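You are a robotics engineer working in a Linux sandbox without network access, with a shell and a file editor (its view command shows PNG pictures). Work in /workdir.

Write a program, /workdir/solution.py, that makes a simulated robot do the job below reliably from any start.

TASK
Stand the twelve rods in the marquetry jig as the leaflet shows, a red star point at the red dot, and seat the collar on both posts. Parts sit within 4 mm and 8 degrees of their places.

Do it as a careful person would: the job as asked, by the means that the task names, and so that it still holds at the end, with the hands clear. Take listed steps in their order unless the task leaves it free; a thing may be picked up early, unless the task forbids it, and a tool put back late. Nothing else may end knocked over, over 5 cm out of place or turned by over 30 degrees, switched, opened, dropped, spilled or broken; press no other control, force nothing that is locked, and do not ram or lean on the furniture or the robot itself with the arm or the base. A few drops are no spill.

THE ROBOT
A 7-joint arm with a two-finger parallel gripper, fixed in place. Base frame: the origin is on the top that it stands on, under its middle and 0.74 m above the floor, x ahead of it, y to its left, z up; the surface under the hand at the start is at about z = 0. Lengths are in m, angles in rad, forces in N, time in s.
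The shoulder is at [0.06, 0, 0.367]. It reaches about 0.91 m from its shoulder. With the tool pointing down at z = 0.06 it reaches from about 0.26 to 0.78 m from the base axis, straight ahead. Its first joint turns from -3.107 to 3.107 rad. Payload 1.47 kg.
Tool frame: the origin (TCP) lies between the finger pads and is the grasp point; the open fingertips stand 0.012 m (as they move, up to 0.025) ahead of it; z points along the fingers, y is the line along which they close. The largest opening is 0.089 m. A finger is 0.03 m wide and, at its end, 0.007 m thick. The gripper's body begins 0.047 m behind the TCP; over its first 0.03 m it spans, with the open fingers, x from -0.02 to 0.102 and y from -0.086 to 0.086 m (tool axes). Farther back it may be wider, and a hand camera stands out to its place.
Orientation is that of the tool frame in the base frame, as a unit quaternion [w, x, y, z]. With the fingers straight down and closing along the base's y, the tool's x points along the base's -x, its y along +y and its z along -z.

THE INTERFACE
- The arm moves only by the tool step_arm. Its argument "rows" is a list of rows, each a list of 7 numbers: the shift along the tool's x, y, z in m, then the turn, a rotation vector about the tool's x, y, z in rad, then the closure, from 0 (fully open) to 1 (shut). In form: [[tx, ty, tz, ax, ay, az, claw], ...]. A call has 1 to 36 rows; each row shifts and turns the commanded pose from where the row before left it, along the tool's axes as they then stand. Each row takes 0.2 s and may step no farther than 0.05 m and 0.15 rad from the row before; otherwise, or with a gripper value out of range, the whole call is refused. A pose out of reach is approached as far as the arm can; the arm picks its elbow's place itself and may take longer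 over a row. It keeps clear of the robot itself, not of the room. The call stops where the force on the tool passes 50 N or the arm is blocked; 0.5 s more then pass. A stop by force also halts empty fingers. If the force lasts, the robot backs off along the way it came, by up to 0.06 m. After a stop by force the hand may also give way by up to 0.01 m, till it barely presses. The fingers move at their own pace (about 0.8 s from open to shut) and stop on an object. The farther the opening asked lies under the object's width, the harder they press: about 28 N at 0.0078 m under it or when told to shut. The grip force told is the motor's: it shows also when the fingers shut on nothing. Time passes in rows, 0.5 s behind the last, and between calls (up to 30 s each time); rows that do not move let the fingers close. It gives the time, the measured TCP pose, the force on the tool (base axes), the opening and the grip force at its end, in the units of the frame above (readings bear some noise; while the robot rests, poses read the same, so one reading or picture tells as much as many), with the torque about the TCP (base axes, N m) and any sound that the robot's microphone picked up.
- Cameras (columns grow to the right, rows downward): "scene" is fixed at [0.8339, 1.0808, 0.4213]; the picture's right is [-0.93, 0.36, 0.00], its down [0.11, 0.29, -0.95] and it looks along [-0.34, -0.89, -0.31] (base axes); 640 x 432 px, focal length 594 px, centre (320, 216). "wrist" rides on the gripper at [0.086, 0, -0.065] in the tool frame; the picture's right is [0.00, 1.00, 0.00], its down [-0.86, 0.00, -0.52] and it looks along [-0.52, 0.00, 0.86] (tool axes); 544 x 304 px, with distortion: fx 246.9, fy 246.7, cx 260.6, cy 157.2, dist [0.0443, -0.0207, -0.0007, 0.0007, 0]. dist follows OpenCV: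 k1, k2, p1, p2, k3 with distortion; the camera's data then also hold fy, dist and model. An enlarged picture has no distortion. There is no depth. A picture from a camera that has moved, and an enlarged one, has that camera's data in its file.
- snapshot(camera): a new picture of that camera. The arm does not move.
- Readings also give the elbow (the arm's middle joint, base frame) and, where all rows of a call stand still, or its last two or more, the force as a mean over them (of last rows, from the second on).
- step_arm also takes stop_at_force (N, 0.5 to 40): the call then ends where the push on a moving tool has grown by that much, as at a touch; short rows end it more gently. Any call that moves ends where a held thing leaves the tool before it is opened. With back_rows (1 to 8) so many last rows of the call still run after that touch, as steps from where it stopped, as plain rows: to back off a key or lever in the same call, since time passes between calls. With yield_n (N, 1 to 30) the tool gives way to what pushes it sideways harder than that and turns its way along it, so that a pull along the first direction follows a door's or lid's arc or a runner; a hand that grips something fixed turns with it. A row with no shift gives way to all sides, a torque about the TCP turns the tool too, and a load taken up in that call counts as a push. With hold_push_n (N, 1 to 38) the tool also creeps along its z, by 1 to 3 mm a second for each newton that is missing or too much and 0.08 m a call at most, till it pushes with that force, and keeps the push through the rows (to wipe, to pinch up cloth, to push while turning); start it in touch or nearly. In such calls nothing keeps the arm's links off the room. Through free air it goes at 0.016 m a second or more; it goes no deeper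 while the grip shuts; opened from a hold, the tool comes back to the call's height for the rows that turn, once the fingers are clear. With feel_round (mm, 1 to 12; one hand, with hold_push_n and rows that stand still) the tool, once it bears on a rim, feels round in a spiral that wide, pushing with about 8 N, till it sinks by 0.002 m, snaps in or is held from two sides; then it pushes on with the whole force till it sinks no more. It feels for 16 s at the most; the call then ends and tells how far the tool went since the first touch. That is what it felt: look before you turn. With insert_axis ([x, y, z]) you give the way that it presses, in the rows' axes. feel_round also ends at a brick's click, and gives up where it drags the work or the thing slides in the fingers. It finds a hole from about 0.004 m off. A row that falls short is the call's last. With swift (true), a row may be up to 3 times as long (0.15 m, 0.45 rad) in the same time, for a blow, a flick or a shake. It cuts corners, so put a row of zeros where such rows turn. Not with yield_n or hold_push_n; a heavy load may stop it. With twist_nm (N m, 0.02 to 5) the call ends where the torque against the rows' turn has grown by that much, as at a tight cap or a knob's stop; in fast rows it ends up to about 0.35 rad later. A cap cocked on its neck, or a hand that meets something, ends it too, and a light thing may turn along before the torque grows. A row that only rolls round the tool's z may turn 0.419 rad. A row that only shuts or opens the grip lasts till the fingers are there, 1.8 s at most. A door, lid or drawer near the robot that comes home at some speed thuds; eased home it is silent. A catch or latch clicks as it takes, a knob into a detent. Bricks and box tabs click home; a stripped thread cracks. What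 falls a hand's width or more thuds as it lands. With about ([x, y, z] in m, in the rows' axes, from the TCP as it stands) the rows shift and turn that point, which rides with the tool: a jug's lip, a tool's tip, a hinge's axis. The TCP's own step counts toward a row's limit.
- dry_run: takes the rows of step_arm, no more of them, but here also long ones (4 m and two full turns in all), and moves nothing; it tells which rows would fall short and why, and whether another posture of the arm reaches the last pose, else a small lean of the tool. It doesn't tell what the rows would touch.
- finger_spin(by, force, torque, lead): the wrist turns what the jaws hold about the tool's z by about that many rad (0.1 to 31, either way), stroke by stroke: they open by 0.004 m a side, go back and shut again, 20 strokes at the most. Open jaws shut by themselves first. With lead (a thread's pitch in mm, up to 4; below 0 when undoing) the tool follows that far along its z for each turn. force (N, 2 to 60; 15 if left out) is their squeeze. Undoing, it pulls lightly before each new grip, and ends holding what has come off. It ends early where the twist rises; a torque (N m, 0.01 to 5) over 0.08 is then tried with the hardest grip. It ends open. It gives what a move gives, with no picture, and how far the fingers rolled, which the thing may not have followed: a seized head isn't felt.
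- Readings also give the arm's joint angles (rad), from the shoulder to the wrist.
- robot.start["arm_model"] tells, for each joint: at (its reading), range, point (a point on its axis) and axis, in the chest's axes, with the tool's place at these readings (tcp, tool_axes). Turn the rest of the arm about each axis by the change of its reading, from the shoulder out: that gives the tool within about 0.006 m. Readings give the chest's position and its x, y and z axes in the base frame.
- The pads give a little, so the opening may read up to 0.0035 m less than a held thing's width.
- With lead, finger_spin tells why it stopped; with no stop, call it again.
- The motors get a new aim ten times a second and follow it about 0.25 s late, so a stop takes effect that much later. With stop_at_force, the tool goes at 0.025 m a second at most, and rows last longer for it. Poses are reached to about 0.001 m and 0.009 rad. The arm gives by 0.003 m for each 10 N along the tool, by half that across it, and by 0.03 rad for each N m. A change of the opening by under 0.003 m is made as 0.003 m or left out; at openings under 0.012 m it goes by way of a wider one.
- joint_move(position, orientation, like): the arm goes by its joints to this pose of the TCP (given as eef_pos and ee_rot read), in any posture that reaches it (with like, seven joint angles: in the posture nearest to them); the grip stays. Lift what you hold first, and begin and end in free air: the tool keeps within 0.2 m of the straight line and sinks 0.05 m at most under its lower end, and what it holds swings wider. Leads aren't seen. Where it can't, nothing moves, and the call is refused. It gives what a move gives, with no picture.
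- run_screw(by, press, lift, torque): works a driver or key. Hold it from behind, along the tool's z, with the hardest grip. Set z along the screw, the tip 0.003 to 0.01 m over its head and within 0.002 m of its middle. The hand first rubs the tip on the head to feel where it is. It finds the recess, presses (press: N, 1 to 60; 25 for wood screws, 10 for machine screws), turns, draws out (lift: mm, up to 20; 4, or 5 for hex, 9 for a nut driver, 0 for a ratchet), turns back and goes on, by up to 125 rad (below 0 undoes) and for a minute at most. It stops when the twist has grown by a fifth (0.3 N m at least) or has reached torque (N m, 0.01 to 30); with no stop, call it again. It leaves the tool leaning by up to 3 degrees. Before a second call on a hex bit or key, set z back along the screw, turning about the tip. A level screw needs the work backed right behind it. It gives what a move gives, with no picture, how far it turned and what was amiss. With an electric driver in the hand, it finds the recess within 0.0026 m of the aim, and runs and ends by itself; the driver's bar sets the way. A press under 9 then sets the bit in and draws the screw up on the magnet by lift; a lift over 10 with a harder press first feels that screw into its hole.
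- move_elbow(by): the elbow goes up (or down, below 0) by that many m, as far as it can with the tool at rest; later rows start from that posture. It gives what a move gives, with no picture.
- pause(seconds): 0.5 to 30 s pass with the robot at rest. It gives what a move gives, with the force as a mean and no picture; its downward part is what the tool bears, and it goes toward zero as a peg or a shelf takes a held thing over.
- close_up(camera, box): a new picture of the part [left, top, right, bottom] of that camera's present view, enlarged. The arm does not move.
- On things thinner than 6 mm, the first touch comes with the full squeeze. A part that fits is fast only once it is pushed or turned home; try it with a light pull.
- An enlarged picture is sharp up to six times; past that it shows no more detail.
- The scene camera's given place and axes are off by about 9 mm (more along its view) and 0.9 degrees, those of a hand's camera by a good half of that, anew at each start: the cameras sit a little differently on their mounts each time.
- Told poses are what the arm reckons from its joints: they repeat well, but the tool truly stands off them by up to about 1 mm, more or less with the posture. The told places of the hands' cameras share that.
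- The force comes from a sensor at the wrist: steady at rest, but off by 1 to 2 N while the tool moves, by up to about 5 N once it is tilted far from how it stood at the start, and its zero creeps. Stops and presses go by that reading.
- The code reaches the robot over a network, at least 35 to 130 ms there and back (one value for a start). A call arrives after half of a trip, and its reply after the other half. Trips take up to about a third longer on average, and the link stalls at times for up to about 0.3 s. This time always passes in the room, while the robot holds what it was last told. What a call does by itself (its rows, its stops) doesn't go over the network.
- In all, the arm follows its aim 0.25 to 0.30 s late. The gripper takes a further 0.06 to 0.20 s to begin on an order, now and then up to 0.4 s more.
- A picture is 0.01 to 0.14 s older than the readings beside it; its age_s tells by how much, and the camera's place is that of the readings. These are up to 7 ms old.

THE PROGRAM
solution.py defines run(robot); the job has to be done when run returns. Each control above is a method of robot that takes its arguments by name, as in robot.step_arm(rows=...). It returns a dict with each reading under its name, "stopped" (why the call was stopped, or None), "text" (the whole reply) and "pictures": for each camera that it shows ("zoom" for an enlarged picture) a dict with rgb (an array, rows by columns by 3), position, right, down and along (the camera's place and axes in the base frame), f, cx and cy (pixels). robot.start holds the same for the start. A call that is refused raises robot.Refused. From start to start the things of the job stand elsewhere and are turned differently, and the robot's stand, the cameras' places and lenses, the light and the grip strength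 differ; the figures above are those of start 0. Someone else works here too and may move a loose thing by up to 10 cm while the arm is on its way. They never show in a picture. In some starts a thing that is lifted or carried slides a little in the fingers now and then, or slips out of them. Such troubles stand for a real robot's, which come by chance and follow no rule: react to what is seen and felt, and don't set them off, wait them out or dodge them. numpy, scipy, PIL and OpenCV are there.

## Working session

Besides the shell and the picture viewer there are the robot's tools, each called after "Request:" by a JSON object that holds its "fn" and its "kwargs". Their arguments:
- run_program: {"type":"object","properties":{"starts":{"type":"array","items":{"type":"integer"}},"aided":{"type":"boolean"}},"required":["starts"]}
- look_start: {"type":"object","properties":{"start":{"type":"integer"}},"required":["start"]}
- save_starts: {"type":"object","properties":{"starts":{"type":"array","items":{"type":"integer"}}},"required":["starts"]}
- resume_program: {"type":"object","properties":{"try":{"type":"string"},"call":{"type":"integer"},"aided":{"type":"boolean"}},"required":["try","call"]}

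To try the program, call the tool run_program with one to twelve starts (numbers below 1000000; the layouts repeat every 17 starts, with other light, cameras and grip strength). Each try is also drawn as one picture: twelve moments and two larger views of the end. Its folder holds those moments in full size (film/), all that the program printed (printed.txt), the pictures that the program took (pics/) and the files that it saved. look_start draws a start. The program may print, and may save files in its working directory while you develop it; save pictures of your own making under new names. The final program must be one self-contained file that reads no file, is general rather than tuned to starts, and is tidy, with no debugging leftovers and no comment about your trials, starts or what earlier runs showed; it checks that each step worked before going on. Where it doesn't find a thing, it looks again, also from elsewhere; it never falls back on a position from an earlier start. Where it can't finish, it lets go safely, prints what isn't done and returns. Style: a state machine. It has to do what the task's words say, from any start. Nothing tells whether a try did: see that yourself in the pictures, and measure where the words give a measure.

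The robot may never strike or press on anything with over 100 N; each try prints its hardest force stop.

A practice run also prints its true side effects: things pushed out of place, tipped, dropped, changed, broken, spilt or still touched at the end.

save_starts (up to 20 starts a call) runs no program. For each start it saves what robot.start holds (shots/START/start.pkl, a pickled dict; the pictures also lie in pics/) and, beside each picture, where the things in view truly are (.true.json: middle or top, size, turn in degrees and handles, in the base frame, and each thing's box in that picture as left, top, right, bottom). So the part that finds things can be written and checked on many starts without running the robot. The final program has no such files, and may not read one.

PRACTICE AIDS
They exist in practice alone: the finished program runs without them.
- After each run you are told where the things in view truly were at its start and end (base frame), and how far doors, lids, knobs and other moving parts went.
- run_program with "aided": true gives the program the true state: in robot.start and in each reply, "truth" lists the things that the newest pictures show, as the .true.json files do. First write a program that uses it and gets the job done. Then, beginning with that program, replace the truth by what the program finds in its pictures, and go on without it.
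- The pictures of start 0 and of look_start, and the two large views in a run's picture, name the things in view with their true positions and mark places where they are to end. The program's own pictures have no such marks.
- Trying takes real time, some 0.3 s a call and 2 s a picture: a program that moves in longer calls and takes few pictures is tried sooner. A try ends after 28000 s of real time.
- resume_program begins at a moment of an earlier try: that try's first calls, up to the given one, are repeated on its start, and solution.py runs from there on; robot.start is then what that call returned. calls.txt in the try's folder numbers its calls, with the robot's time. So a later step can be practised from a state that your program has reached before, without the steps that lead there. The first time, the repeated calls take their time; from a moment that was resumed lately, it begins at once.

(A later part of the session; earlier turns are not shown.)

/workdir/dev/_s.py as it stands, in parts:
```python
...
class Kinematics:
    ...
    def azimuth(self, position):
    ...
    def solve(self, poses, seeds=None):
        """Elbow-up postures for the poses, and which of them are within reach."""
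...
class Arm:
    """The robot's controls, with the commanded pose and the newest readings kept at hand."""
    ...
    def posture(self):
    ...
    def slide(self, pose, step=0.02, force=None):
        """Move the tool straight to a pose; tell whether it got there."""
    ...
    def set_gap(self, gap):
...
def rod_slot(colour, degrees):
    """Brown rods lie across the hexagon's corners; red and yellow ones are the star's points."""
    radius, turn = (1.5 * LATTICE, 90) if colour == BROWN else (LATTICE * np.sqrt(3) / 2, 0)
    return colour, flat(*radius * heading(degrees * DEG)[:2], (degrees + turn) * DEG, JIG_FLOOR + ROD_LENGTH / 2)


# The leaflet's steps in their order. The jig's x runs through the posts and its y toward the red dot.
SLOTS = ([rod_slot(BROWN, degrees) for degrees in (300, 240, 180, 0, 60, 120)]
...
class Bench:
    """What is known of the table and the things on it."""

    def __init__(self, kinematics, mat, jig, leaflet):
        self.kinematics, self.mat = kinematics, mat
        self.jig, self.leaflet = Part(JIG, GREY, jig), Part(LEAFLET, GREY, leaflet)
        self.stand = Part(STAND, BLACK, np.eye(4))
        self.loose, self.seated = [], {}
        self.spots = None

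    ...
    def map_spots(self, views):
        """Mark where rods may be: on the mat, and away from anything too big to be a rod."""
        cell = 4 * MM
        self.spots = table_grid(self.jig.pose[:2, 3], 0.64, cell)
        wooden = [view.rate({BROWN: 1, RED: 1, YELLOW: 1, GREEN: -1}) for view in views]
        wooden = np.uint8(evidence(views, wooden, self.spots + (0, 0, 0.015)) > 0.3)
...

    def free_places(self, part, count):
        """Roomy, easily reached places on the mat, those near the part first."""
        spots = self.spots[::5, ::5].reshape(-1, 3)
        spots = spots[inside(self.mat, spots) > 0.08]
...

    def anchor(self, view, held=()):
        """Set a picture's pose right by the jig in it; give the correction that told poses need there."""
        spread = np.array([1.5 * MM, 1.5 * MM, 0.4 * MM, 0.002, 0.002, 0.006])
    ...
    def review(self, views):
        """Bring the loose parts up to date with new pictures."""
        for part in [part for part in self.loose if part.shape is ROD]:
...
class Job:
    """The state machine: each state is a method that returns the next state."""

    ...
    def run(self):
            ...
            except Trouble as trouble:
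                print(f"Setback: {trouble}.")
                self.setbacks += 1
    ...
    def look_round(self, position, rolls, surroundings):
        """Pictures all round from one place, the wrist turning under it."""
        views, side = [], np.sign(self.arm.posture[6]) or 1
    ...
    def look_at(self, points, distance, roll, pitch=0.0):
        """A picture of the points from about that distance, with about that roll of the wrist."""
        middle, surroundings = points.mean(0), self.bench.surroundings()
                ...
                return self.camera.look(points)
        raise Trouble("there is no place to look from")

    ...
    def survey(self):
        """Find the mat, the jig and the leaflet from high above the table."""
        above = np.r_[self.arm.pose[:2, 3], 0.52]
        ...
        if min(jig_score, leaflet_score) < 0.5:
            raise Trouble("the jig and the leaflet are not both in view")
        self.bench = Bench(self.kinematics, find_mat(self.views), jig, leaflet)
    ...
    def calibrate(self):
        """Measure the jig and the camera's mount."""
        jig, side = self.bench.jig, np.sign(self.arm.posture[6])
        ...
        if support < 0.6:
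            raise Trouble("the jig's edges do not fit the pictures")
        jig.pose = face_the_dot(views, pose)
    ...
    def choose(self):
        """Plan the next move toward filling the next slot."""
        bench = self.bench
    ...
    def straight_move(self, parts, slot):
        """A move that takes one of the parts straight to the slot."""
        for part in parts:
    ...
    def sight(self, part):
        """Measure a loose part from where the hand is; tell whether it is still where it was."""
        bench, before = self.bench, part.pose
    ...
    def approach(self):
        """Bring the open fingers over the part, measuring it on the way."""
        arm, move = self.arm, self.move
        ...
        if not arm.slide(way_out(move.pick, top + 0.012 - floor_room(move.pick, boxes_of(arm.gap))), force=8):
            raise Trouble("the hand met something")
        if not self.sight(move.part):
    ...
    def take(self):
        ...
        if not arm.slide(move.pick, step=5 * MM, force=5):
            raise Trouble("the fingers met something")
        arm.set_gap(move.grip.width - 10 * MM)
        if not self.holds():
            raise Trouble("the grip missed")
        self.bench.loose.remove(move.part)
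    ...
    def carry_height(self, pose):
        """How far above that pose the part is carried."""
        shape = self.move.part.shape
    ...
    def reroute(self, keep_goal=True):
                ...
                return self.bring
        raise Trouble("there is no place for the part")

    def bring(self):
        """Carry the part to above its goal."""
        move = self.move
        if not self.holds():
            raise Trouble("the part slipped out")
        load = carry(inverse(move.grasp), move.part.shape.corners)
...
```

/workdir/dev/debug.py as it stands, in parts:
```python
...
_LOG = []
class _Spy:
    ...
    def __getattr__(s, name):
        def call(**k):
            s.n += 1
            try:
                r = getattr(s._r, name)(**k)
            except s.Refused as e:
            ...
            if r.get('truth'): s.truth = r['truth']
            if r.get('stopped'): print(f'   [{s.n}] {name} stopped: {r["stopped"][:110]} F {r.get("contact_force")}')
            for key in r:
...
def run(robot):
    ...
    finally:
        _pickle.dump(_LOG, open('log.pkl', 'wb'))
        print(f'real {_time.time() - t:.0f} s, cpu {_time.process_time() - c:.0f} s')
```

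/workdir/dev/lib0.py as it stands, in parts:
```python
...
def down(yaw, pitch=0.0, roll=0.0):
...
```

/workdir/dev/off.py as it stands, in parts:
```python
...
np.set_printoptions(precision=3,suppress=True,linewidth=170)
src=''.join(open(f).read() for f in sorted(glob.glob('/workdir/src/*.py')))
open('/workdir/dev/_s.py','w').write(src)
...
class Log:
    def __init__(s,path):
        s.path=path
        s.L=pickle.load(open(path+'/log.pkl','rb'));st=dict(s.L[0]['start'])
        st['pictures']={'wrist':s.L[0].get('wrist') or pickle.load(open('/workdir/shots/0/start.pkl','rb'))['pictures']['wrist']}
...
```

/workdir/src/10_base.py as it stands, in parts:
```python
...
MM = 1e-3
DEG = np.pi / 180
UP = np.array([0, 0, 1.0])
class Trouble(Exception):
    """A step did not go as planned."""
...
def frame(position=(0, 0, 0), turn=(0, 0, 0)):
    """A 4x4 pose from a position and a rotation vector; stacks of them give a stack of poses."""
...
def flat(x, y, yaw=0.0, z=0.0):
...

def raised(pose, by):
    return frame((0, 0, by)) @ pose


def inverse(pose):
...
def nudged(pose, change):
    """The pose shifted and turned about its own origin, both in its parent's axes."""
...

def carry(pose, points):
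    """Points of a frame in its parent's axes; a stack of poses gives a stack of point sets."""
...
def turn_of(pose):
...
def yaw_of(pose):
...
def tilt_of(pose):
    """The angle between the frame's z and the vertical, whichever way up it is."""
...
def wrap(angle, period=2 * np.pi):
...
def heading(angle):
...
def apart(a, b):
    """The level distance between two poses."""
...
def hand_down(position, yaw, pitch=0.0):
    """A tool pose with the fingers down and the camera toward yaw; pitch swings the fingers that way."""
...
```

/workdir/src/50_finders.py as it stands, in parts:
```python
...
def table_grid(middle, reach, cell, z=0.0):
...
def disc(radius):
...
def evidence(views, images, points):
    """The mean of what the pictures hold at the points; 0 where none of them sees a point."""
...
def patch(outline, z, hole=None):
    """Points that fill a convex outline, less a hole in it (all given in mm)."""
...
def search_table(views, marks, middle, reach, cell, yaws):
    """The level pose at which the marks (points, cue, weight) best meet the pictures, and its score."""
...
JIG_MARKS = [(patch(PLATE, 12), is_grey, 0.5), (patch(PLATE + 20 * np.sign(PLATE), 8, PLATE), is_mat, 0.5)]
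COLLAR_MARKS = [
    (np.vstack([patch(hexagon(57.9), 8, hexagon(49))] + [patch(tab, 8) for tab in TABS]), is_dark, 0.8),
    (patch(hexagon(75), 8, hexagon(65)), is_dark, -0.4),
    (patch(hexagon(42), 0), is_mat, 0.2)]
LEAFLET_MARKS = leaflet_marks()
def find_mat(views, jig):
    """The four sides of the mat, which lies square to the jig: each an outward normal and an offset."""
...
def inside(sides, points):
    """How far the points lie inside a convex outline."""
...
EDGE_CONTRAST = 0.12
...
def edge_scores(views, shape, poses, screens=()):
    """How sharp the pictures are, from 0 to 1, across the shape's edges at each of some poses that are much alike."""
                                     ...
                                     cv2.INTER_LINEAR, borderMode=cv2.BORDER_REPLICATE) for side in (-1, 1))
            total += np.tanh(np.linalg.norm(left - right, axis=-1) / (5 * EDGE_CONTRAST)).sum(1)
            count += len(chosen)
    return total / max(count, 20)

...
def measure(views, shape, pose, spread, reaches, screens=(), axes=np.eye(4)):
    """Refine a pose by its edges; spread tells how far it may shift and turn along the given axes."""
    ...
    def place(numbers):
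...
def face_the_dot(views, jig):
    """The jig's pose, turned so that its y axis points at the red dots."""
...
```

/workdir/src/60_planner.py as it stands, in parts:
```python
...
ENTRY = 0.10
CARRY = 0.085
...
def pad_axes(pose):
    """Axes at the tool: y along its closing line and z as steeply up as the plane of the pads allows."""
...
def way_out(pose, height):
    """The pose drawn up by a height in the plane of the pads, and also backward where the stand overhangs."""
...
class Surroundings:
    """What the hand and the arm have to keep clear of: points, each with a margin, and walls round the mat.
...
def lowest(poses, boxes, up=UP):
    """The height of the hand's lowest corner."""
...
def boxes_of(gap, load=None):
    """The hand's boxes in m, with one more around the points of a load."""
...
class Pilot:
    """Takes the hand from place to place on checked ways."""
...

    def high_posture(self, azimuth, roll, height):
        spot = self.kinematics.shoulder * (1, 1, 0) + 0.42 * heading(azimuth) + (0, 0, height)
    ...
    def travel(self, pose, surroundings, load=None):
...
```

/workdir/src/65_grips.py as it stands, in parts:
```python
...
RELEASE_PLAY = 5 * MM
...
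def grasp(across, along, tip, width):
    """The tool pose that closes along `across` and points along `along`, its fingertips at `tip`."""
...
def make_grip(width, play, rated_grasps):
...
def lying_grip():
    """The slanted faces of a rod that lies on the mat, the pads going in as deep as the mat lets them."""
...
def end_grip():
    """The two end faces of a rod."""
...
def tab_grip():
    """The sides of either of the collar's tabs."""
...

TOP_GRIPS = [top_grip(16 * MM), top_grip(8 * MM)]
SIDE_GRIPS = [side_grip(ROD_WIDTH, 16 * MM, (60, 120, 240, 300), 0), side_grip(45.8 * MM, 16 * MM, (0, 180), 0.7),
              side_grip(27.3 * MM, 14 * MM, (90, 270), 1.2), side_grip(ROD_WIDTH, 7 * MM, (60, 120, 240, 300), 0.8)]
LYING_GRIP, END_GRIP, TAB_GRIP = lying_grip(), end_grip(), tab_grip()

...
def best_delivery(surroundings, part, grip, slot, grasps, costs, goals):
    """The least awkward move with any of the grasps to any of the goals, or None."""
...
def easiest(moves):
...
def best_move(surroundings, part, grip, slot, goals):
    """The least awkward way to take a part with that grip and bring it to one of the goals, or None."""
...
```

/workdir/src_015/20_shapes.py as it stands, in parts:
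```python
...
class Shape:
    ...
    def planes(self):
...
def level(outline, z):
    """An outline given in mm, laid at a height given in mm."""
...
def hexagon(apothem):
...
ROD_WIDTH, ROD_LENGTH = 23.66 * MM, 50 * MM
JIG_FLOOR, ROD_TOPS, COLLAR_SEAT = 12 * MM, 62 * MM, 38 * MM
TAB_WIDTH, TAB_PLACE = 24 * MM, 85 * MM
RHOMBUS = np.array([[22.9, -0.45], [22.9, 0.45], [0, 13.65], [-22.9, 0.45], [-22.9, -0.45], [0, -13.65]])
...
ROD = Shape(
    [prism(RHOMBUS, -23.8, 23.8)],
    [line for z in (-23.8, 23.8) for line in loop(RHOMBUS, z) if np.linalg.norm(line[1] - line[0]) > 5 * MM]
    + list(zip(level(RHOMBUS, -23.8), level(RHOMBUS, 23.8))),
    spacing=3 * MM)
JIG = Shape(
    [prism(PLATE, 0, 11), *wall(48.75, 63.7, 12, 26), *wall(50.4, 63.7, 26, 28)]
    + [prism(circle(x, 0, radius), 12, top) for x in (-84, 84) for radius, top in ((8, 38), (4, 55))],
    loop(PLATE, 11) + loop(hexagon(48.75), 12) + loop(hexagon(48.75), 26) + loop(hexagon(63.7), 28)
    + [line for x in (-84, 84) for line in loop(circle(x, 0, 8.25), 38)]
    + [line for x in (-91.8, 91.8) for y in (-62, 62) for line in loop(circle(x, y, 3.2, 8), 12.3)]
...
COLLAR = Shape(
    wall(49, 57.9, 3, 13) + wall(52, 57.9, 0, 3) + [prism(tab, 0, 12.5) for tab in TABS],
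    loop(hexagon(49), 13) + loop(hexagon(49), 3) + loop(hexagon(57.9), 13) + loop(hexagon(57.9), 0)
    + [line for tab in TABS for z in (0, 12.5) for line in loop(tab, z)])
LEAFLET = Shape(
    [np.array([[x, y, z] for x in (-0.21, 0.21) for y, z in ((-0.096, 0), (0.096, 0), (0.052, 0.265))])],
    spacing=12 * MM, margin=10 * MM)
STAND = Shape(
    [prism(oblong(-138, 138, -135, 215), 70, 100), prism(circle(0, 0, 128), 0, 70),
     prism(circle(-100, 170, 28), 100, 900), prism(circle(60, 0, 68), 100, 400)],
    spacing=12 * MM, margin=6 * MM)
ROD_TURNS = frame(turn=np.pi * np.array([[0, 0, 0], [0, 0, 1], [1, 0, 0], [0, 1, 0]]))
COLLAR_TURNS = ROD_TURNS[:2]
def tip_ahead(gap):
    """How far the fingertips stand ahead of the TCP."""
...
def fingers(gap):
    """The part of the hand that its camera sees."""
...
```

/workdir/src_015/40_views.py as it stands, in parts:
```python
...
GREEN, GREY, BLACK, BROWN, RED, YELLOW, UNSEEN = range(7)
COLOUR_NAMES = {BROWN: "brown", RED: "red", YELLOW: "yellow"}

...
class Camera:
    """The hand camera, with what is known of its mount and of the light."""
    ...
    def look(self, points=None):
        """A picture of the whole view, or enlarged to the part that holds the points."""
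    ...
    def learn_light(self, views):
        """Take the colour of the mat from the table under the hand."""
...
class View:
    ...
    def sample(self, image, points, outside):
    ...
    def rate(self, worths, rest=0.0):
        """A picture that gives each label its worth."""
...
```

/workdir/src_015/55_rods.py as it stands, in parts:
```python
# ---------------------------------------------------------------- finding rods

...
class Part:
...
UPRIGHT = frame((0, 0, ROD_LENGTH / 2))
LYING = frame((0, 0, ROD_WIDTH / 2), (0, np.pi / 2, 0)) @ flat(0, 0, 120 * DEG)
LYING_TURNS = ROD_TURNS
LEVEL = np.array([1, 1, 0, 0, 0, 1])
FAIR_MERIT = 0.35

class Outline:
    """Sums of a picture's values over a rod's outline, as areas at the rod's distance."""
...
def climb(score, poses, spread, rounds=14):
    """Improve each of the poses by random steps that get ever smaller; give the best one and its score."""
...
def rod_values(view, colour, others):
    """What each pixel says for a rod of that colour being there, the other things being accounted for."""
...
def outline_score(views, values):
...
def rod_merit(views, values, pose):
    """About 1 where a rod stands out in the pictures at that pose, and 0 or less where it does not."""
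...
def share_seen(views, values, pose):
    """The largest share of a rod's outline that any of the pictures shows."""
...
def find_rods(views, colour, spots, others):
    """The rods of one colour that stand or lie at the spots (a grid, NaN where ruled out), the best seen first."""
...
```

```bash
cd /workdir; python3 - <<'E'
s=open('src/50_finders.py').read()
s=s.replace('''            total += np.tanh(np.linalg.norm(left - right, axis=-1) / (5 * EDGE_CONTRAST)).sum(1)
            count += len(chosen)
''','''            contrast = np.linalg.norm(left - right, axis=-1)
            total, count = total + np.sum(contrast / (contrast + 1), axis=1), count + len(chosen)
''')
open('src/50_finders.py','w').write(s)

s=open('src/65_grips.py').read()
s=s.replace('''TOP_GRIPS = [''','''def ring_grip():
    """The inside and the outside of one of the collar's six sides."""
    rated = []
    for angle, side, slant in product(range(30, 360, 60), (-1, 1), np.array([-30, -15, 0, 15, 30]) * DEG):
        outward = heading(angle * DEG)
        along = np.sin(slant) * np.cross(outward, UP) - np.cos(slant) * UP
        tip = 53.5 * MM * outward + (2 * MM + 15 * MM * abs(np.sin(slant))) * UP
        rated.append((grasp(side * outward, along, tip, RING_WIDTH), 1 + abs(slant)))
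    return make_grip(RING_WIDTH, 14 * MM, rated)


TOP_GRIPS = [''')
s=s.replace("LYING_GRIP, END_GRIP, TAB_GRIP = lying_grip(), end_grip(), tab_grip()","LYING_GRIP, END_GRIP, TAB_GRIP, RING_GRIP = lying_grip(), end_grip(), tab_grip(), ring_grip()")
open('src/65_grips.py','w').write(s)
s=open('src/20_shapes.py').read()
s=s.replace("TAB_WIDTH, TAB_PLACE = 24 * MM, 85 * MM","TAB_WIDTH, TAB_PLACE, RING_WIDTH = 24 * MM, 85 * MM, 8.9 * MM")
open('src/20_shapes.py','w').write(s)
s=open('src/10_base.py').read()
s=s.replace('''def raised(pose, by):
    return frame((0, 0, by)) @ pose
''','''def raised(pose, by):
    return frame(np.multiply.outer(by, UP)) @ pose
''')
s=s.replace('''def carry(pose, points):''','''def variants(pose, axes, steps):
    """The pose shifted and turned along the axes by every combination of six lists of steps."""
    changes = np.array(list(product(*map(np.atleast_1d, steps))), float)
    return axes @ frame(changes[:, :3], changes[:, 3:]) @ inverse(axes) @ pose


def carry(pose, points):''')
open('src/10_base.py','w').write(s)
E
cat > src/70_bench.py <<'E'
# ---------------------------------------------------------------- the bench

LATTICE = 28 * MM


def rod_slot(colour, degrees):
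    """Brown rods lie across the hexagon's corners; red and yellow ones are the star's points."""
    radius, turn = (1.5 * LATTICE, 90) if colour == BROWN else (LATTICE * np.sqrt(3) / 2, 0)
    return colour, flat(*radius * heading(degrees * DEG)[:2], (degrees + turn) * DEG, JIG_FLOOR + ROD_LENGTH / 2)


# The leaflet's steps in their order. The jig's x runs through the posts and its y toward the red dot.
SLOTS = ([rod_slot(BROWN, degrees) for degrees in (300, 240, 180, 0, 60, 120)]
         + [rod_slot(RED, degrees) for degrees in (90, 210, 330)]
         + [rod_slot(YELLOW, degrees) for degrees in (30, 150, 270)]
         + [(BLACK, frame((0, 0, COLLAR_SEAT)))])
COLLAR_SLOT = len(SLOTS) - 1
ROD_TOP = patch(0.7 * RHOMBUS, 25)
ROD_GIRTH = level(np.vstack([np.linspace(RHOMBUS[k - 1], RHOMBUS[k], 3) for k in (0, 2, 3, 5)]), -15)


def depth_in(part, points):
    """How deep the points lie in a part; below 0 where they are outside it."""
    local = carry(inverse(part.pose), points)
    return np.max([-np.max(local @ planes[:, :3].T + planes[:, 3], axis=-1) for planes in part.shape.planes], axis=0)


class Bench:
    """What is known of the table and the things on it."""

    def __init__(self, kinematics, mat, jig, leaflet):
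        self.kinematics, self.mat = kinematics, mat
        self.jig, self.leaflet = Part(JIG, GREY, jig), Part(LEAFLET, GREY, leaflet)
        self.stand = Part(STAND, BLACK, np.eye(4))
        self.loose, self.seated, self.shunned = [], {}, []
        self.spots = None

    def things(self, without=None):
        parts = [self.jig, self.leaflet, self.stand, *self.loose, *self.seated.values()]
        return [part for part in parts if part is not without]

    def screens(self, without=None):
        return [part for part in self.things(without) if part is not self.jig]

    def surroundings(self, without=None):
        return Surroundings(self.kinematics, self.things(without), self.mat, self.shunned)

    def next_slot(self):
        return next((slot for slot in range(len(SLOTS)) if slot not in self.seated), None)

    def missing(self, colour):
        known = sum(part.colour == colour for part in [*self.loose, *self.seated.values()])
        return sum(wanted == colour for wanted, _ in SLOTS) - known

    def complete(self):
        return len(self.loose) + len(self.seated) == len(SLOTS)

    def home(self, slot):
        return self.jig.pose @ SLOTS[slot][1]

    def opening(self, slot):
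        """The slot's pose, shifted to where the rods that are already in the jig leave the most room."""
        home, shifts = self.home(slot), np.arange(-8, 9) * 0.25 * MM
        if slot == COLLAR_SLOT:
            return home
        poses = variants(home, home, (shifts, shifts, 0, 0, 0, np.arange(-3, 4) * DEG))
        points = carry(poses, ROD_GIRTH)
        costs = 0.1 * np.square(points - carry(home, ROD_GIRTH)).sum((1, 2))
        for part, weight in [(self.jig, 4)] + [(rod, 1) for rod in self.seated.values()]:
            costs += weight * np.square(np.maximum(depth_in(part, points), 0)).sum(1)
        return poses[costs.argmin()]

    def free_places(self, part, count, away_from=None):
        """Roomy, easily reached places on the mat, those near the part first."""
        spots = self.spots[::5, ::5].reshape(-1, 3)
        spots = spots[inside(self.mat, spots) > 0.14]
        points = self.surroundings(part).points
        room = cKDTree(points[:, :2]).query(spots[:, :2])[0]
        costs = (np.linalg.norm(spots - part.pose[:3, 3], axis=1)
                 + 8 * np.maximum(0, (0.1 if part.shape is ROD else 0.16) - room)
                 + 10 * np.maximum(0, np.abs(self.kinematics.radius(spots) - 0.47) - 0.1))
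        if away_from is not None:
            costs += 5 * np.maximum(0, 0.3 - np.linalg.norm(spots - away_from.pose[:3, 3], axis=1))
        places = []
        for spot in spots[np.argsort(costs)]:
            if all(np.linalg.norm(spot - place) > 0.08 for place in places):
                places.append(spot)
            if len(places) == count:
                break
        return places

    # -- keeping up with the pictures

    def map_spots(self, views):
        """Mark where rods may be: on the mat, and away from anything too big to be a rod."""
        cell = 4 * MM
        self.spots = table_grid(self.jig.pose[:2, 3], 0.7, cell)
        wooden = [view.rate({BROWN: 1, RED: 1, YELLOW: 1, GREEN: -1}) for view in views]
        wooden = np.uint8(evidence(views, wooden, self.spots + (0, 0, 0.015)) > 0.3)
        wooden = cv2.morphologyEx(wooden * (inside(self.mat, self.spots) > 0), cv2.MORPH_OPEN, disc(0.03 / cell))
        self.spots[(cv2.dilate(wooden, disc(0.06 / cell)) > 0) | (inside(self.mat, self.spots) < 0.015)] = np.nan

    def anchor(self, view, held=()):
        """Set a picture's pose right by the jig in it; give the correction that told poses need there."""
        spread = np.array([1.5 * MM, 1.5 * MM, 0.4 * MM, 0.002, 0.002, 0.006])
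        seen, support = measure([view], JIG, self.jig.pose, spread, (3, 2, 1, 0.7), [*self.screens(), *held])
        correction = self.jig.pose @ inverse(seen) if support > 0.5 else np.eye(4)
        view.told, view.tool = correction @ view.told, correction @ view.tool
        return correction

    def review(self, views):
        """Bring the loose parts up to date with new pictures."""
        for part in [part for part in self.loose if part.shape is ROD]:
            values = [rod_values(view, part.colour, self.screens(part)) for view in views]
            if on_mat(part) and share_seen(views, values, part.pose) > 0.7:
                turns = flat(0, 0, 0), flat(0, 0, np.pi)
                part.pose, _ = climb(outline_score(views, values), nudged(part.pose, np.pi * np.outer((0, 1), np.eye(6)[5])),
                                     LEVEL * (3 * MM, 3 * MM, 0, 0, 0, 10 * DEG), rounds=8)
                if rod_merit(views, values, part.pose) < FAIR_MERIT:
                    self.loose.remove(part)
        for colour in (YELLOW, RED, BROWN):
            if self.missing(colour) > 0:
                self.loose += find_rods(views, colour, self.spots, self.screens())[:self.missing(colour)]
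        if self.missing(BLACK) > 0:
            self.loose += find_collar(views, self.jig.pose[:2, 3])

    def confirm(self, views, slot, part):
        """Measure a part that ought to be in a slot; tell whether it is there, if perhaps not all the way down."""
        home, screens = self.home(slot), self.things(part)
        guesses = raised(part.pose, np.arange(-2, 21) * MM + home[2, 3] - part.pose[2, 3])
        guess = guesses[edge_scores(views, part.shape, guesses, screens).argmax()] if len(views) > 1 else part.pose
        spread = np.array([1.5 * MM, 1.5 * MM, 0.7 * MM, 0.5 * DEG, 0.5 * DEG, 2.5 * DEG])
        pose, support = measure(views, part.shape, guess, spread, (2.5, 1.5, 1, 0.7), screens)
        share = 1
        if part.shape is ROD:
            labels = [view.sample(view.labels, carry(pose, ROD_TOP), UNSEEN) for view in views]
            share = min((np.mean(seen[seen != UNSEEN] == part.colour) for seen in labels if np.any(seen != UNSEEN)), default=0)
        self.note("confirm", slot, part, pose, support, share)
        there = (support > 0.4 and share > 0.6 and apart(pose, home) < 4.5 * MM
                 and np.linalg.norm(turn_of(inverse(home) @ pose)) < 10 * DEG)
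        if there:
            part.pose = pose
        return there

    def note(self, *things):
        pass

    def proud(self):
        """The slots whose parts have not gone all the way down."""
        return [slot for slot, part in self.seated.items() if part.pose[2, 3] - self.home(slot)[2, 3] > 2.5 * MM]

    def audit(self, views):
        """Bring the jig's contents up to date with pictures from several sides."""
        for slot, part in list(self.seated.items()):
            if not self.confirm(views, slot, part):
                del self.seated[slot]
        self.loose = [part for part in self.loose if on_mat(part)]
        for slot, (colour, _) in enumerate(SLOTS):
            part = Part(COLLAR if colour == BLACK else ROD, colour, self.home(slot))
            if slot not in self.seated and self.missing(colour) > 0 and self.confirm(views, slot, part):
                self.seated[slot] = part
        self.review(views)


E
python3 - <<'E'
s=open('/workdir/src/70_bench.py').read()
s=s.replace("                turns = flat(0, 0, 0), flat(0, 0, np.pi)\n                part.pose, _ = climb(outline_score(views, values), nudged(part.pose, np.pi * np.outer((0, 1), np.eye(6)[5])),\n                                     LEVEL * (3 * MM, 3 * MM, 0, 0, 0, 10 * DEG), rounds=8)",
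"                guesses = nudged(part.pose, np.outer((0,) if upright(part) else (0, 1), (0, 0, 0, 0, 0, np.pi)))\n                part.pose, _ = climb(outline_score(views, values), guesses,\n                                     LEVEL * (3 * MM, 3 * MM, 0, 0, 0, 10 * DEG), rounds=8)")
open('/workdir/src/70_bench.py','w').write(s)
s=open('/workdir/src/55_rods.py').read()
s=s.replace("# ---------------------------------------------------------------- finding rods","# ---------------------------------------------------------------- finding the parts")
s=s.replace('''class Outline:''','''def upright(part):
    return tilt_of(part.pose) < 5 * DEG


def on_mat(part):
    """Whether a part stands or lies flat on the mat."""
    return np.sort(carry(part.pose, part.shape.corners)[:, 2])[3] < 2 * MM


class Outline:''')
s=s.rstrip('\n')+'''


def find_collar(views, middle):
    """The collar in a list, if it lies on the mat in view."""
    pose, score = search_table(views, COLLAR_MARKS, middle, 0.65, 4 * MM, np.arange(0, 180, 5) * DEG)
    if score < 0.5:
        return []
    pose, _ = search_table(views, COLLAR_MARKS, pose[:2, 3], 0.008, 1 * MM, yaw_of(pose) + np.arange(-5, 6) * DEG)
    return [Part(COLLAR, BLACK, pose)]


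'''
open('/workdir/src/55_rods.py','w').write(s)
E
cat > src/80_job.py <<'E'
# ---------------------------------------------------------------- the job

MOST_MOVES, MOST_SETBACKS = 60, 25


class Job:
    """The state machine: each state is a method that returns the next state."""

    def __init__(self, robot):
        self.arm = Arm(robot)
        self.kinematics = self.arm.kinematics
        self.camera, self.pilot = Camera(self.arm), Pilot(self.arm)
        self.bench = self.move = None
        self.overview, self.correction = [], np.eye(4)
        self.moves = self.setbacks = 0
        self.laden = self.searched = False
        self.examined = True

    def run(self):
        state = self.survey
        while state is not None:
            try:
                state = state()
            except (Trouble, self.arm.robot.Refused) as trouble:
                print(f"Setback: {trouble}.")
                self.setbacks += 1
                if state == self.finish:
                    return
                state = self.recover if self.setbacks < MOST_SETBACKS else self.finish

    def note(self, *things):
        pass

    # -- looking

    def look_round(self, position, rolls, surroundings):
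        """Pictures all round from one place, the wrist turning under it."""
        views, side = [], np.sign(self.arm.posture[6]) or 1
        for roll in rolls:
            pose = hand_down(position, self.kinematics.azimuth(position) - side * roll)
            if self.pilot.has_room(pose, surroundings):
                self.pilot.travel(pose, surroundings)
                views.append(self.camera.look())
        return views

    def look_at(self, points, distance, roll, pitch=0.0):
        """A picture of the points from about that distance, with about that roll of the wrist."""
        middle, surroundings = points.mean(0), self.bench.surroundings()
        for farther, turn, lean in product((0, 0.05, 0.12), (0, 0.5, -0.5, 1.2, -1.2), (pitch, 0.4, -0.3)):
            pose = hand_down(middle, self.kinematics.azimuth(middle) - roll - turn, lean)
            pose = pose @ frame(-carry(self.camera.on_tool, np.array([[0, 0, distance + farther]]))[0])
            if self.pilot.has_room(pose, surroundings):
                self.pilot.travel(pose, surroundings)
                return self.camera.look(points)
        raise Trouble("there is no place to look from")

    def look_close(self, part, margin):
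        return self.camera.look(carry(part.pose, part.shape.corners + margin * np.sign(part.shape.corners)))

    def look_at_jig(self, held=()):
        """A picture of the jig from where the hand is, which also tells how far off the told poses are there."""
        view = self.camera.look(carry(self.bench.jig.pose, np.vstack([JIG.corners, level(hexagon(50), 62)])))
        self.correction = self.bench.anchor(view, held)
        return view

    # -- states that find things

    def survey(self):
        """Find the mat, the jig and the leaflet from high above the table."""
        self.arm.slide(raised(self.arm.pose, max(0, 0.4 - self.arm.pose[2, 3])), step=0.04)
        above = np.r_[self.arm.robot.start["eef_pos"][:2], 0.52] + 0.05 * min(self.setbacks, 1) * heading(2 * self.setbacks)
        views = self.overview = self.look_round(above, np.array([2.4, 0.8, -0.8, -2.4]) + 0.3 * np.sin(self.setbacks),
                                                Surroundings(self.kinematics, [Part(STAND, BLACK, np.eye(4))]))
        if len(views) < 3:
            raise Trouble("there is no room to look round")
        self.camera.learn_light(views)
        jig, jig_score = search_table(views, JIG_MARKS, (0.2, 0), 0.7, 6 * MM, np.arange(0, 180, 5) * DEG)
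        leaflet, leaflet_score = search_table(views, LEAFLET_MARKS, jig[:2, 3], 0.6, 8 * MM, np.arange(0, 360, 3) * DEG)
        self.note("scores", round(float(jig_score), 2), round(float(leaflet_score), 2))
        if min(jig_score, leaflet_score) < 0.5:
            raise Trouble("the jig and the leaflet are not both in view")
        self.bench = Bench(self.kinematics, find_mat(views, jig), jig, leaflet)
        return self.calibrate

    def calibrate(self):
        """Measure the jig and the camera's mount."""
        jig, side = self.bench.jig, np.sign(self.arm.posture[6]) or 1
        views = [self.look_at(carry(jig.pose, 1.15 * JIG.corners), distance, side * roll, pitch * DEG)
                 for roll, distance, pitch in ((2.4, 0.42, -12), (1.2, 0.29, 0), (0, 0.38, 15), (-1.2, 0.28, 0),
                                               (-2.4, 0.32, 0))]
        pose, mount, support = calibrate(views, jig.pose)
        self.note("support", round(support, 2))
        if support < 0.6:
            raise Trouble("the jig's edges do not fit the pictures")
        self.camera.mount = mount
        jig.pose = face_the_dot(views, pose)
        return self.take_stock

    def take_stock(self):
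        """Map the mat and find the loose parts from above the jig."""
        bench = self.bench
        views = self.overview + self.look_round(bench.jig.pose[:3, 3] + 0.4 * UP, (2.5, 1.25, 0, -1.25, -2.5),
                                                bench.surroundings())
        bench.mat = find_mat(views, bench.jig.pose)
        bench.leaflet.pose, _ = search_table(views, LEAFLET_MARKS, bench.leaflet.pose[:2, 3], 0.03, 3 * MM,
                                             yaw_of(bench.leaflet.pose) + np.arange(-4, 5) * DEG)
        bench.map_spots(views)
        bench.review(views)
        self.overview = []
        return self.choose

    def search(self):
        """Look for missing parts: first around the hand, then from ever other places."""
        bench = self.bench
        around = carry(flat(*self.arm.pose[:2, 3]), level(hexagon(220), 0))
        side = np.sign(self.arm.posture[6]) or 1
        bench.review([self.look_at(around, 0.33, side * roll) for roll in (1.3, -1.3)])
        for x, y, z in ((0, 0, 0.4), (0.25, 0.1, 0.3), (-0.25, 0.1, 0.3), (0, 0.22, 0.25)):
            if bench.complete():
                break
            position = carry(bench.jig.pose, np.array([[x, y, z]]))[0]
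            outward = heading(self.kinematics.azimuth(position))
            radius = self.kinematics.radius(position)
            position += (np.clip(radius, 0.3, 0.55) - radius) * outward
            views = self.look_round(position, (2.5, 1.25, 0, -1.25, -2.5), bench.surroundings())
            if views:
                bench.review(views)
        self.searched, self.examined = True, self.examined and bench.complete()
        return self.choose

    def examine(self):
        """Look at the jig from three sides and see what really is in it."""
        bench, side = self.bench, np.sign(self.arm.posture[6]) or 1
        points = carry(bench.jig.pose, np.vstack([1.1 * JIG.corners, level(hexagon(50), 80)]))
        views = [self.look_at(points, 0.27, side * roll) for roll in (2.1, 0, -2.1)]
        for view in views:
            bench.anchor(view)
        bench.audit(views)
        self.examined = True
        return self.choose

    # -- choosing a move

    def choose(self):
        """Plan the next move toward filling the next slot."""
        bench = self.bench
        slot = bench.next_slot()
        if not self.examined:
            return self.examine
        if not bench.complete() and not self.searched:
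            return self.search
        self.moves += 1
        if self.moves > MOST_MOVES:
            return self.finish
        if bench.proud():
            return self.press
        if slot is None:
            return self.finish
        parts = sorted((part for part in bench.loose if part.colour == SLOTS[slot][0]),
                       key=lambda part: apart(part.pose, bench.jig.pose))
        strays = [part for part in bench.loose if not on_mat(part)]
        self.move = (self.staging_move(strays) or self.straight_move(parts, slot) or self.staging_move(parts)
                     or self.clearing_move(parts))
        self.searched = False
        if self.move is None:
            self.setbacks += MOST_SETBACKS // 4
            bench.loose = [part for part in bench.loose if part not in parts]
            raise Trouble(f"no {COLOUR_NAMES[SLOTS[slot][0]]} is in sight and within reach")
        return self.approach

    def mat_goals(self, part, stances, away_from=None):
        return np.array([flat(*place[:2], yaw * DEG) @ stance for place in self.bench.free_places(part, 3, away_from)
                         for yaw in range(0, 360, 30) for stance in stances])

    def straight_move(self, parts, slot):
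        """A move that takes one of the parts straight to the slot."""
        goals = self.bench.opening(slot) @ (COLLAR_TURNS if slot == COLLAR_SLOT else ROD_TURNS)
        for part in parts:
            surroundings = self.bench.surroundings(part)
            for grip in TOP_GRIPS if part.shape is ROD else [TAB_GRIP]:
                move = best_move(surroundings, part, grip, slot, goals)
                if move:
                    return move
        return None

    def staging_move(self, parts, away_from=None):
        """A move that stands one of the parts where it is easy to take, or at least lays it there."""
        for shape, grips, stances in ((COLLAR, [TAB_GRIP, RING_GRIP], [np.eye(4)]),
                                      (ROD, [*SIDE_GRIPS, LYING_GRIP], STANDING), (ROD, [END_GRIP], RECLINING)):
            for part in (part for part in parts if part.shape is shape):
                surroundings, goals = self.bench.surroundings(part), self.mat_goals(part, stances, away_from)
                move = easiest(best_move(surroundings, part, grip, None, goals) for grip in grips)
                if move:
                    return move
        return None

    def clearing_move(self, parts):
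        """A move that takes a neighbour away from a part that the hand cannot get at."""
        for part, other in sorted(product(parts, self.bench.loose), key=lambda pair: apart(pair[0].pose, pair[1].pose)):
            move = other not in parts and apart(part.pose, other.pose) < 0.25 and self.staging_move([other], part)
            if move:
                return move
        return None

    # -- states that move a part

    def sight(self, part):
        """Measure a loose part from where the hand is; tell whether it is still where it was."""
        bench, before = self.bench, part.pose
        view = self.look_close(part, 0.02)
        bench.review([view])
        if part not in bench.loose:
            return False
        freedom = LEVEL if on_mat(part) else 0.4 + 0.6 * LEVEL
        part.pose, support = measure([view], part.shape, part.pose, freedom * np.repeat([3 * MM, 5 * DEG], 3),
                                     (4, 2, 1, 0.7) if part.shape is COLLAR else (1.5, 1, 0.7), bench.things(part))
        self.note("sight", part, support)
        if support < 0.4:
            bench.loose.remove(part)
            bench.shunned.append(self.move.pick)
            return False
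        return apart(part.pose, before) < 8 * MM and np.linalg.norm(turn_of(inverse(before) @ part.pose)) < 20 * DEG

    def approach(self):
        """Bring the open fingers over the part, measuring it on the way."""
        arm, move = self.arm, self.move
        arm.set_gap(move.grip.opening)
        self.pilot.travel(way_out(move.pick, ENTRY), self.bench.surroundings())
        if not self.sight(move.part):
            return self.choose
        top = carry(move.part.pose, move.part.shape.corners)[:, 2].max()
        if not arm.slide(way_out(move.pick, top + 0.012 - lowest(move.pick, boxes_of(arm.gap))), force=8):
            raise self.mishap("the hand met something", move.pick)
        if not self.sight(move.part):
            arm.slide(way_out(move.pick, ENTRY))
            return self.choose
        return self.take

    def mishap(self, words, pose):
        self.bench.shunned.append(pose)
        return Trouble(words)

    def holds(self):
        return -4 * MM < self.arm.gap - self.move.grip.width < 2 * MM

    def carry_height(self, pose):
        """How far above that pose the part is carried."""
        shape = self.move.part.shape
        return max(0.03, CARRY + (0.025 if shape is COLLAR else 0) - carry(pose, shape.corners)[:, 2].min())

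    def take(self):
        """Grip the part, see how it sits in the fingers and lift it."""
        arm, move, part = self.arm, self.move, self.move.part
        pick = move.pick
        if not arm.slide(pick, step=5 * MM, force=5):
            raise self.mishap("the fingers met something", pick)
        arm.set_gap(move.grip.width - 10 * MM)
        if not self.holds():
            raise self.mishap("the grip missed", pick)
        if move.slot is not None:
            view = self.look_close(part, 0.012)
            spread = np.array([2 * MM, 0.7 * MM, 0.4 * MM, 0.4 * DEG, 0.3 * DEG, 1 * DEG])
            pose, support = measure([view], part.shape, view.tool @ inverse(move.grasp), spread, (2.5, 1.5, 1, 0.7),
                                    axes=pad_axes(view.tool))
            self.note("grasp", pose, support)
            if support < 0.4:
                raise self.mishap("the part does not sit in the fingers as it should", pick)
            move.grasp = inverse(pose) @ view.tool
        self.bench.loose.remove(part)
        self.laden = True
        arm.slide(way_out(arm.aim, self.carry_height(part.pose)))
        return self.bring

    def has_slid(self):
        """Look whether the part has moved in the fingers, and if so take note of how it sits now."""
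        move, part = self.move, self.move.part
        part.pose = self.arm.pose @ inverse(move.grasp)
        view = self.look_close(part, 0.012)
        axes = pad_axes(view.tool @ frame(0.018 * UP))
        poses = variants(part.pose, axes, (0, 0, np.arange(-24, 9) * 0.5 * MM, 0, np.arange(-20, 21) * 0.25 * DEG, 0))
        scores = edge_scores([view], part.shape, poses)
        shifts = np.linalg.norm(carry(poses, part.shape.corners) - carry(part.pose, part.shape.corners), axis=2).max(1)
        gain = scores.max() - scores[shifts < 1 * MM].max()
        self.note("slid", poses[scores.argmax()], gain, shifts[scores.argmax()], scores.max())
        if gain < 0.03:
            return False
        spread = np.array([0.5 * MM, 0.5 * MM, 0.5 * MM, 0.5 * DEG, 0.3 * DEG, 0.5 * DEG])
        part.pose, _ = measure([view], part.shape, poses[scores.argmax()], spread, (1.5, 1, 0.7), axes=axes)
        move.grasp = inverse(part.pose) @ view.tool
        return True

    def reroute(self):
        """Find a place on the mat for the part as it now sits in the fingers."""
        move, part = self.move, self.move.part
        part.pose = self.arm.pose @ inverse(move.grasp)
        for stances in (STANDING, RECLINING) if part.shape is ROD else ([np.eye(4)],):
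            found = best_delivery(self.bench.surroundings(), part, move.grip, None, [move.grasp], [0],
                                  self.mat_goals(part, stances))
            if found:
                self.move = found
                return self.bring
        raise Trouble("there is no place for the part")

    def check_hold(self):
        if not self.holds():
            raise Trouble("the part slipped out")

    def bring(self):
        """Carry the part to above its goal."""
        move = self.move
        self.check_hold()
        load = carry(inverse(move.grasp), move.part.shape.corners)
        self.pilot.travel(raised(move.goal @ move.grasp, self.carry_height(move.goal)), self.bench.surroundings(), load)
        self.check_hold()
        if move.slot is None:
            return self.set_down
        if not self.has_slid():
            return self.insert
        return self.reroute if move.part.shape is ROD else self.bring

    def lower(self, height, step, force=None):
        """Move the part straight to a height above its goal; tell how far short of that it stopped."""
        pose = raised(self.move.goal @ self.move.grasp, height)
        if self.move.slot is not None:
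            pose = inverse(self.correction) @ pose
        self.arm.slide(pose, step, force)
        self.check_hold()
        return self.arm.pose[2, 3] - pose[2, 3]

    def set_down(self):
        """Lower the part until it touches the mat."""
        self.lower(14 * MM, 0.015, 10)
        short = self.lower(0, 2 * MM, 4)
        self.note("set down", round(short * 1e3, 1))
        if short > 14 * MM:
            raise self.mishap("something is in the way on the mat", self.move.release)
        self.move.part.pose = self.move.goal
        self.bench.loose.append(self.move.part)
        self.let_go()
        return self.choose

    def insert(self):
        """Line the part up just above its slot and lower it into the jig."""
        move, part = self.move, self.move.part
        rim = ROD_TOPS - carry(move.goal, part.shape.corners)[:, 2].min()
        self.lower(rim + 8 * MM, 0.015, 10)
        part.pose = self.arm.pose @ inverse(move.grasp)
        self.look_at_jig([part])
        if self.has_slid():
            self.lower(self.carry_height(move.goal), 0.015)
            return self.reroute if part.shape is ROD else self.bring
        self.lower(rim + 3 * MM, 3 * MM, 10)
        entered = self.lower(rim - 6 * MM, 2 * MM, 10) < 2.5 * MM
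        short = self.lower(move.lift, 4 * MM, 12) if entered else 1
        self.note("inserted", entered, round(short * 1e3, 1), self.arm.reading["contact_force"])
        if short > 9 * MM:
            self.lower(self.carry_height(move.goal), 0.01)
            self.examined = False
            raise self.mishap("the part does not go in", move.release)
        part.pose = self.bench.opening(move.slot)
        self.bench.seated[move.slot] = part
        self.let_go()
        return self.check

    def let_go(self):
        arm, self.laden = self.arm, False
        arm.set_gap(self.move.grip.width + RELEASE_PLAY)
        start = arm.aim
        arm.slide(way_out(start, 0.015), step=5 * MM)
        arm.slide(way_out(start, ENTRY - self.move.lift))

    def check(self):
        """See that the part sits in its slot and how its neighbours stand now."""
        bench, view = self.bench, self.look_at_jig()
        sitting = {slot: bench.confirm([view], slot, part) for slot, part in bench.seated.items()}
        if not sitting[self.move.slot] or bench.next_slot() in (COLLAR_SLOT, None):
            self.examined = False
        return self.choose

    def press(self):
        """Push a part that stands proud home with the shut fingers."""
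        arm, bench = self.arm, self.bench
        slot = bench.proud()[0]
        spots = [(0, 0, 25)] if slot != COLLAR_SLOT else [(-66, 0, 12.5), (66, 0, 12.5)]
        arm.set_gap(0)
        self.examined = False
        for spot in carry(bench.home(slot), np.array(spots) * MM):
            yaws = yaw_of(bench.home(slot)) + np.pi * np.array([0, 1]) + (np.pi / 2 if slot == COLLAR_SLOT else 0)
            poses = [hand_down(spot + tip_ahead(0) * UP, yaw) for yaw in yaws]
            pose = next((pose for pose in poses if self.pilot.has_room(raised(pose, ENTRY), bench.surroundings())), poses[0])
            self.pilot.travel(raised(pose, ENTRY), bench.surroundings())
            self.look_at_jig()
            pose = inverse(self.correction) @ pose
            arm.slide(raised(pose, 0.03), force=10)
            arm.slide(pose, step=3 * MM, force=20)
            arm.slide(raised(pose, ENTRY))
        arm.set_gap(0.04)
        return self.choose

    # -- getting out of trouble, and the end

    def recover(self):
        """Put down what is still held, draw the hand up and look at things anew."""
        arm, bench = self.arm, self.bench
        if bench is None or bench.spots is None:
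            return self.survey
        if self.laden and self.holds():
            arm.slide(raised(arm.aim, max(0, self.carry_height(arm.pose @ inverse(self.move.grasp)) - 0.03)), force=15)
            return self.reroute
        self.laden = self.searched = False
        if self.move:
            arm.set_gap(max(arm.gap + RELEASE_PLAY, self.move.grip.opening) if arm.gap < self.move.grip.opening - MM
                        else arm.gap)
        arm.slide(way_out(arm.aim, max(0, 0.16 - arm.pose[2, 3])), step=0.01)
        if apart(arm.pose, bench.jig.pose) < 0.2:
            self.examined = False
        return self.search

    def finish(self):
        """Leave the hand empty and clear of the work, and say what is not done."""
        arm, bench = self.arm, self.bench
        undone = [slot for slot in range(len(SLOTS)) if not bench or slot not in bench.seated or slot in bench.proud()]
        print("Not done: " + ", ".join(f"{COLOUR_NAMES[SLOTS[slot][0]]} (step {slot + 1})" for slot in undone) + "."
              if undone else "Done: twelve rods stand in the jig and the collar is seated.")
        if self.laden and self.holds():
            bottom = carry(arm.pose @ inverse(self.move.grasp), self.move.part.shape.corners)[:, 2].min()
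            arm.slide(raised(arm.aim, -bottom), step=4 * MM, force=4)
            self.let_go()
        arm.slide(way_out(arm.aim, max(0, 0.2 - arm.pose[2, 3])), force=10)


def run(robot):
    Job(robot).run()
E
python3 - <<'E'
import re
p='/workdir/src/'
s=open(p+'40_views.py').read()
s=s.replace('COLOUR_NAMES = {BROWN: "brown", RED: "red", YELLOW: "yellow"}','COLOUR_NAMES = {BROWN: "brown rod", RED: "red rod", YELLOW: "yellow rod", BLACK: "collar"}')
open(p+'40_views.py','w').write(s)
s=open(p+'55_rods.py').read()
s=s.replace("LYING_TURNS = ROD_TURNS\n","STANDING, RECLINING = UPRIGHT @ ROD_TURNS[::2], LYING @ ROD_TURNS\n")
open(p+'55_rods.py','w').write(s)
s=open(p+'60_planner.py').read()
s=s.replace('''    def high_posture(''','''    def has_room(self, pose, surroundings):
        (posture,), (reachable,) = self.kinematics.solve(pose)
        return reachable and surroundings.room(posture, boxes_of(self.arm.gap)) > 0.03

    def high_posture(''')
open(p+'60_planner.py','w').write(s)
E
cat > dev/hooks.py <<'E'

# ---- development only: print what the states do
def _truth_near(pose, name):
    T = [t for t in (SPY.truth or []) if name in t['name']]
    return min(T, key=lambda t: np.linalg.norm(np.array(t['centre']) - pose[:3, 3]), default=None)
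def _r(x, n=1): return ' '.join(f'{v:.{n}f}' for v in np.atleast_1d(x))
def _diff(part, pose):
    t = _truth_near(pose, COLOUR_NAMES[part.colour].split()[0])
    if t is None: return ''
    c = pose[:3, 3] + (pose[:3, 2] * 0.0065 if part.shape is COLLAR else 0)
    return f"| true-own {_r((np.array(t['centre']) - c) * 1e3)} yaw {wrap(t['yaw'] * DEG - yaw_of(pose), np.pi) / DEG:.1f} tilt {t['tilt']}"
def _at(): return f'   [{SPY.n}|{len(_LOG) - 1}]'
def _note(self, what, *a):
    m = self.move
    if what == 'sight':
        print(_at(), f'sight sup {a[1]:.2f}', _diff(a[0], a[0].pose))
    elif what in ('grasp', 'slid'):
        new = inverse(self.arm.pose) @ a[0]; old = inverse(m.grasp)
        extra = f'sup {a[1]:.2f}' if what == 'grasp' else f'gain {a[1]:.3f} far {a[2] * 1e3:.1f} score {a[3]:.2f}'
        print(_at(), f'{what} {extra} shift {_r((new[:3, 3] - old[:3, 3]) * 1e3)} turn {_r(turn_of(new @ inverse(old)) / DEG)}', _diff(m.part, a[0] if what == 'grasp' else m.part.pose))
    else:
        print(_at(), what, *a)
Job.note = _note
def _bnote(self, what, slot, part, pose, support, share):
    import sys
    off = inverse(self.jig.pose) @ pose; home = SLOTS[slot][1]
    bad = support < 0.55 or share < 0.8 or apart(off, home) > 0.002 or abs(off[2, 3] - home[2, 3]) > 0.0015
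    if bad or (slot == max(self.seated, default=-1)):
        print(_at(), f'confirm {slot} sup {support:.2f} share {share:.2f} off {_r((off - home)[:3, 3] * 1e3)} yaw {wrap(yaw_of(off) - yaw_of(home), np.pi) / DEG:.1f}', _diff(part, pose))
Bench.note = _bnote
def _wrap_state(name):
    f = getattr(Job, name)
    def g(self):
        global JOB
        JOB = self
        r = f(self); m = self.move
        if name == 'choose' and r.__name__ == 'approach':
            p = m.part.pose @ m.grasp
            print(f'[{SPY.n}] t={SPY.last["time"]:.0f} slot {m.slot} {COLOUR_NAMES[m.part.colour]} at {_r(m.part.pose[:3, 3], 3)} tilt {tilt_of(m.part.pose) / DEG:.0f} -> {_r(m.goal[:3, 3], 3)} w {m.grip.width * 1e3:.0f}/{m.grip.opening * 1e3:.0f} lean {tilt_of(p) / DEG:.0f}/{tilt_of(m.goal @ m.grasp) / DEG:.0f} effort {m.effort:.1f}'
                  + ('' if m.slot is None else f' aim {_r((inverse(self.bench.jig.pose) @ m.goal - SLOTS[m.slot][1])[:2, 3] * 1e3)}'))
        elif name != 'choose':
            b = self.bench
            print(f'[{SPY.n}] {name}: jig {_r(b.jig.pose[:2, 3], 4)} {yaw_of(b.jig.pose) / DEG:.2f} mount {_r(self.camera.mount[:3, 3] * 1e3)} missing', [b.missing(c) for c in (BROWN, RED, YELLOW, BLACK)], 'seated', len(b.seated))
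        return r
    g.__name__ = name
    setattr(Job, name, g)
for _n in ('survey', 'calibrate', 'take_stock', 'search', 'examine', 'press', 'reroute', 'choose'): _wrap_state(_n)
def _world():
    j = globals().get('JOB')
    if not j or not j.bench: return None
    b = j.bench; m = j.move
    return dict(mount=j.camera.mount, mat=j.camera.mat, sides=b.mat, jig=b.jig.pose, leaflet=b.leaflet.pose, loose=[(p.colour, p.pose) for p in b.loose], seated={k: (p.colour, p.pose) for k, p in b.seated.items()},
                move=m and dict(colour=m.part.colour, pose=m.part.pose, grasp=m.grasp, goal=m.goal, slot=m.slot, width=m.grip.width))
E
python3 - <<'E'
s=open('/workdir/dev/debug.py').read()
s=s.replace("            s.n += 1\n","            s.n += 1\n            if s.n > 1500: raise RuntimeError('call cap')\n")
s=s.replace("        _pickle.dump(_LOG, open('log.pkl', 'wb'))\n","        for i in range(0, len(_LOG), 60): _pickle.dump(_LOG[i:i + 60], open(f'log{i // 60:02d}.pkl', 'wb'))\n")
s=s.replace('{r["stopped"][:110]}','{r["stopped"][:60]}')
open('/workdir/dev/debug.py','w').write(s)
s=open('/workdir/dev/off.py').read()
s=s.replace("s.L=pickle.load(open(path+'/log.pkl','rb'));","s.L=sum((pickle.load(open(f,'rb')) for f in sorted(glob.glob(path+'/log*.pkl'))),[]);")
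s=s.replace("        s.path=path\n","        path=path if '/' in path else '/workdir/runs/'+path\n        s.path=path\n")
open('/workdir/dev/off.py','w').write(s)
E
sh dev/mk.sh
```

```text
import ok 0.9
```

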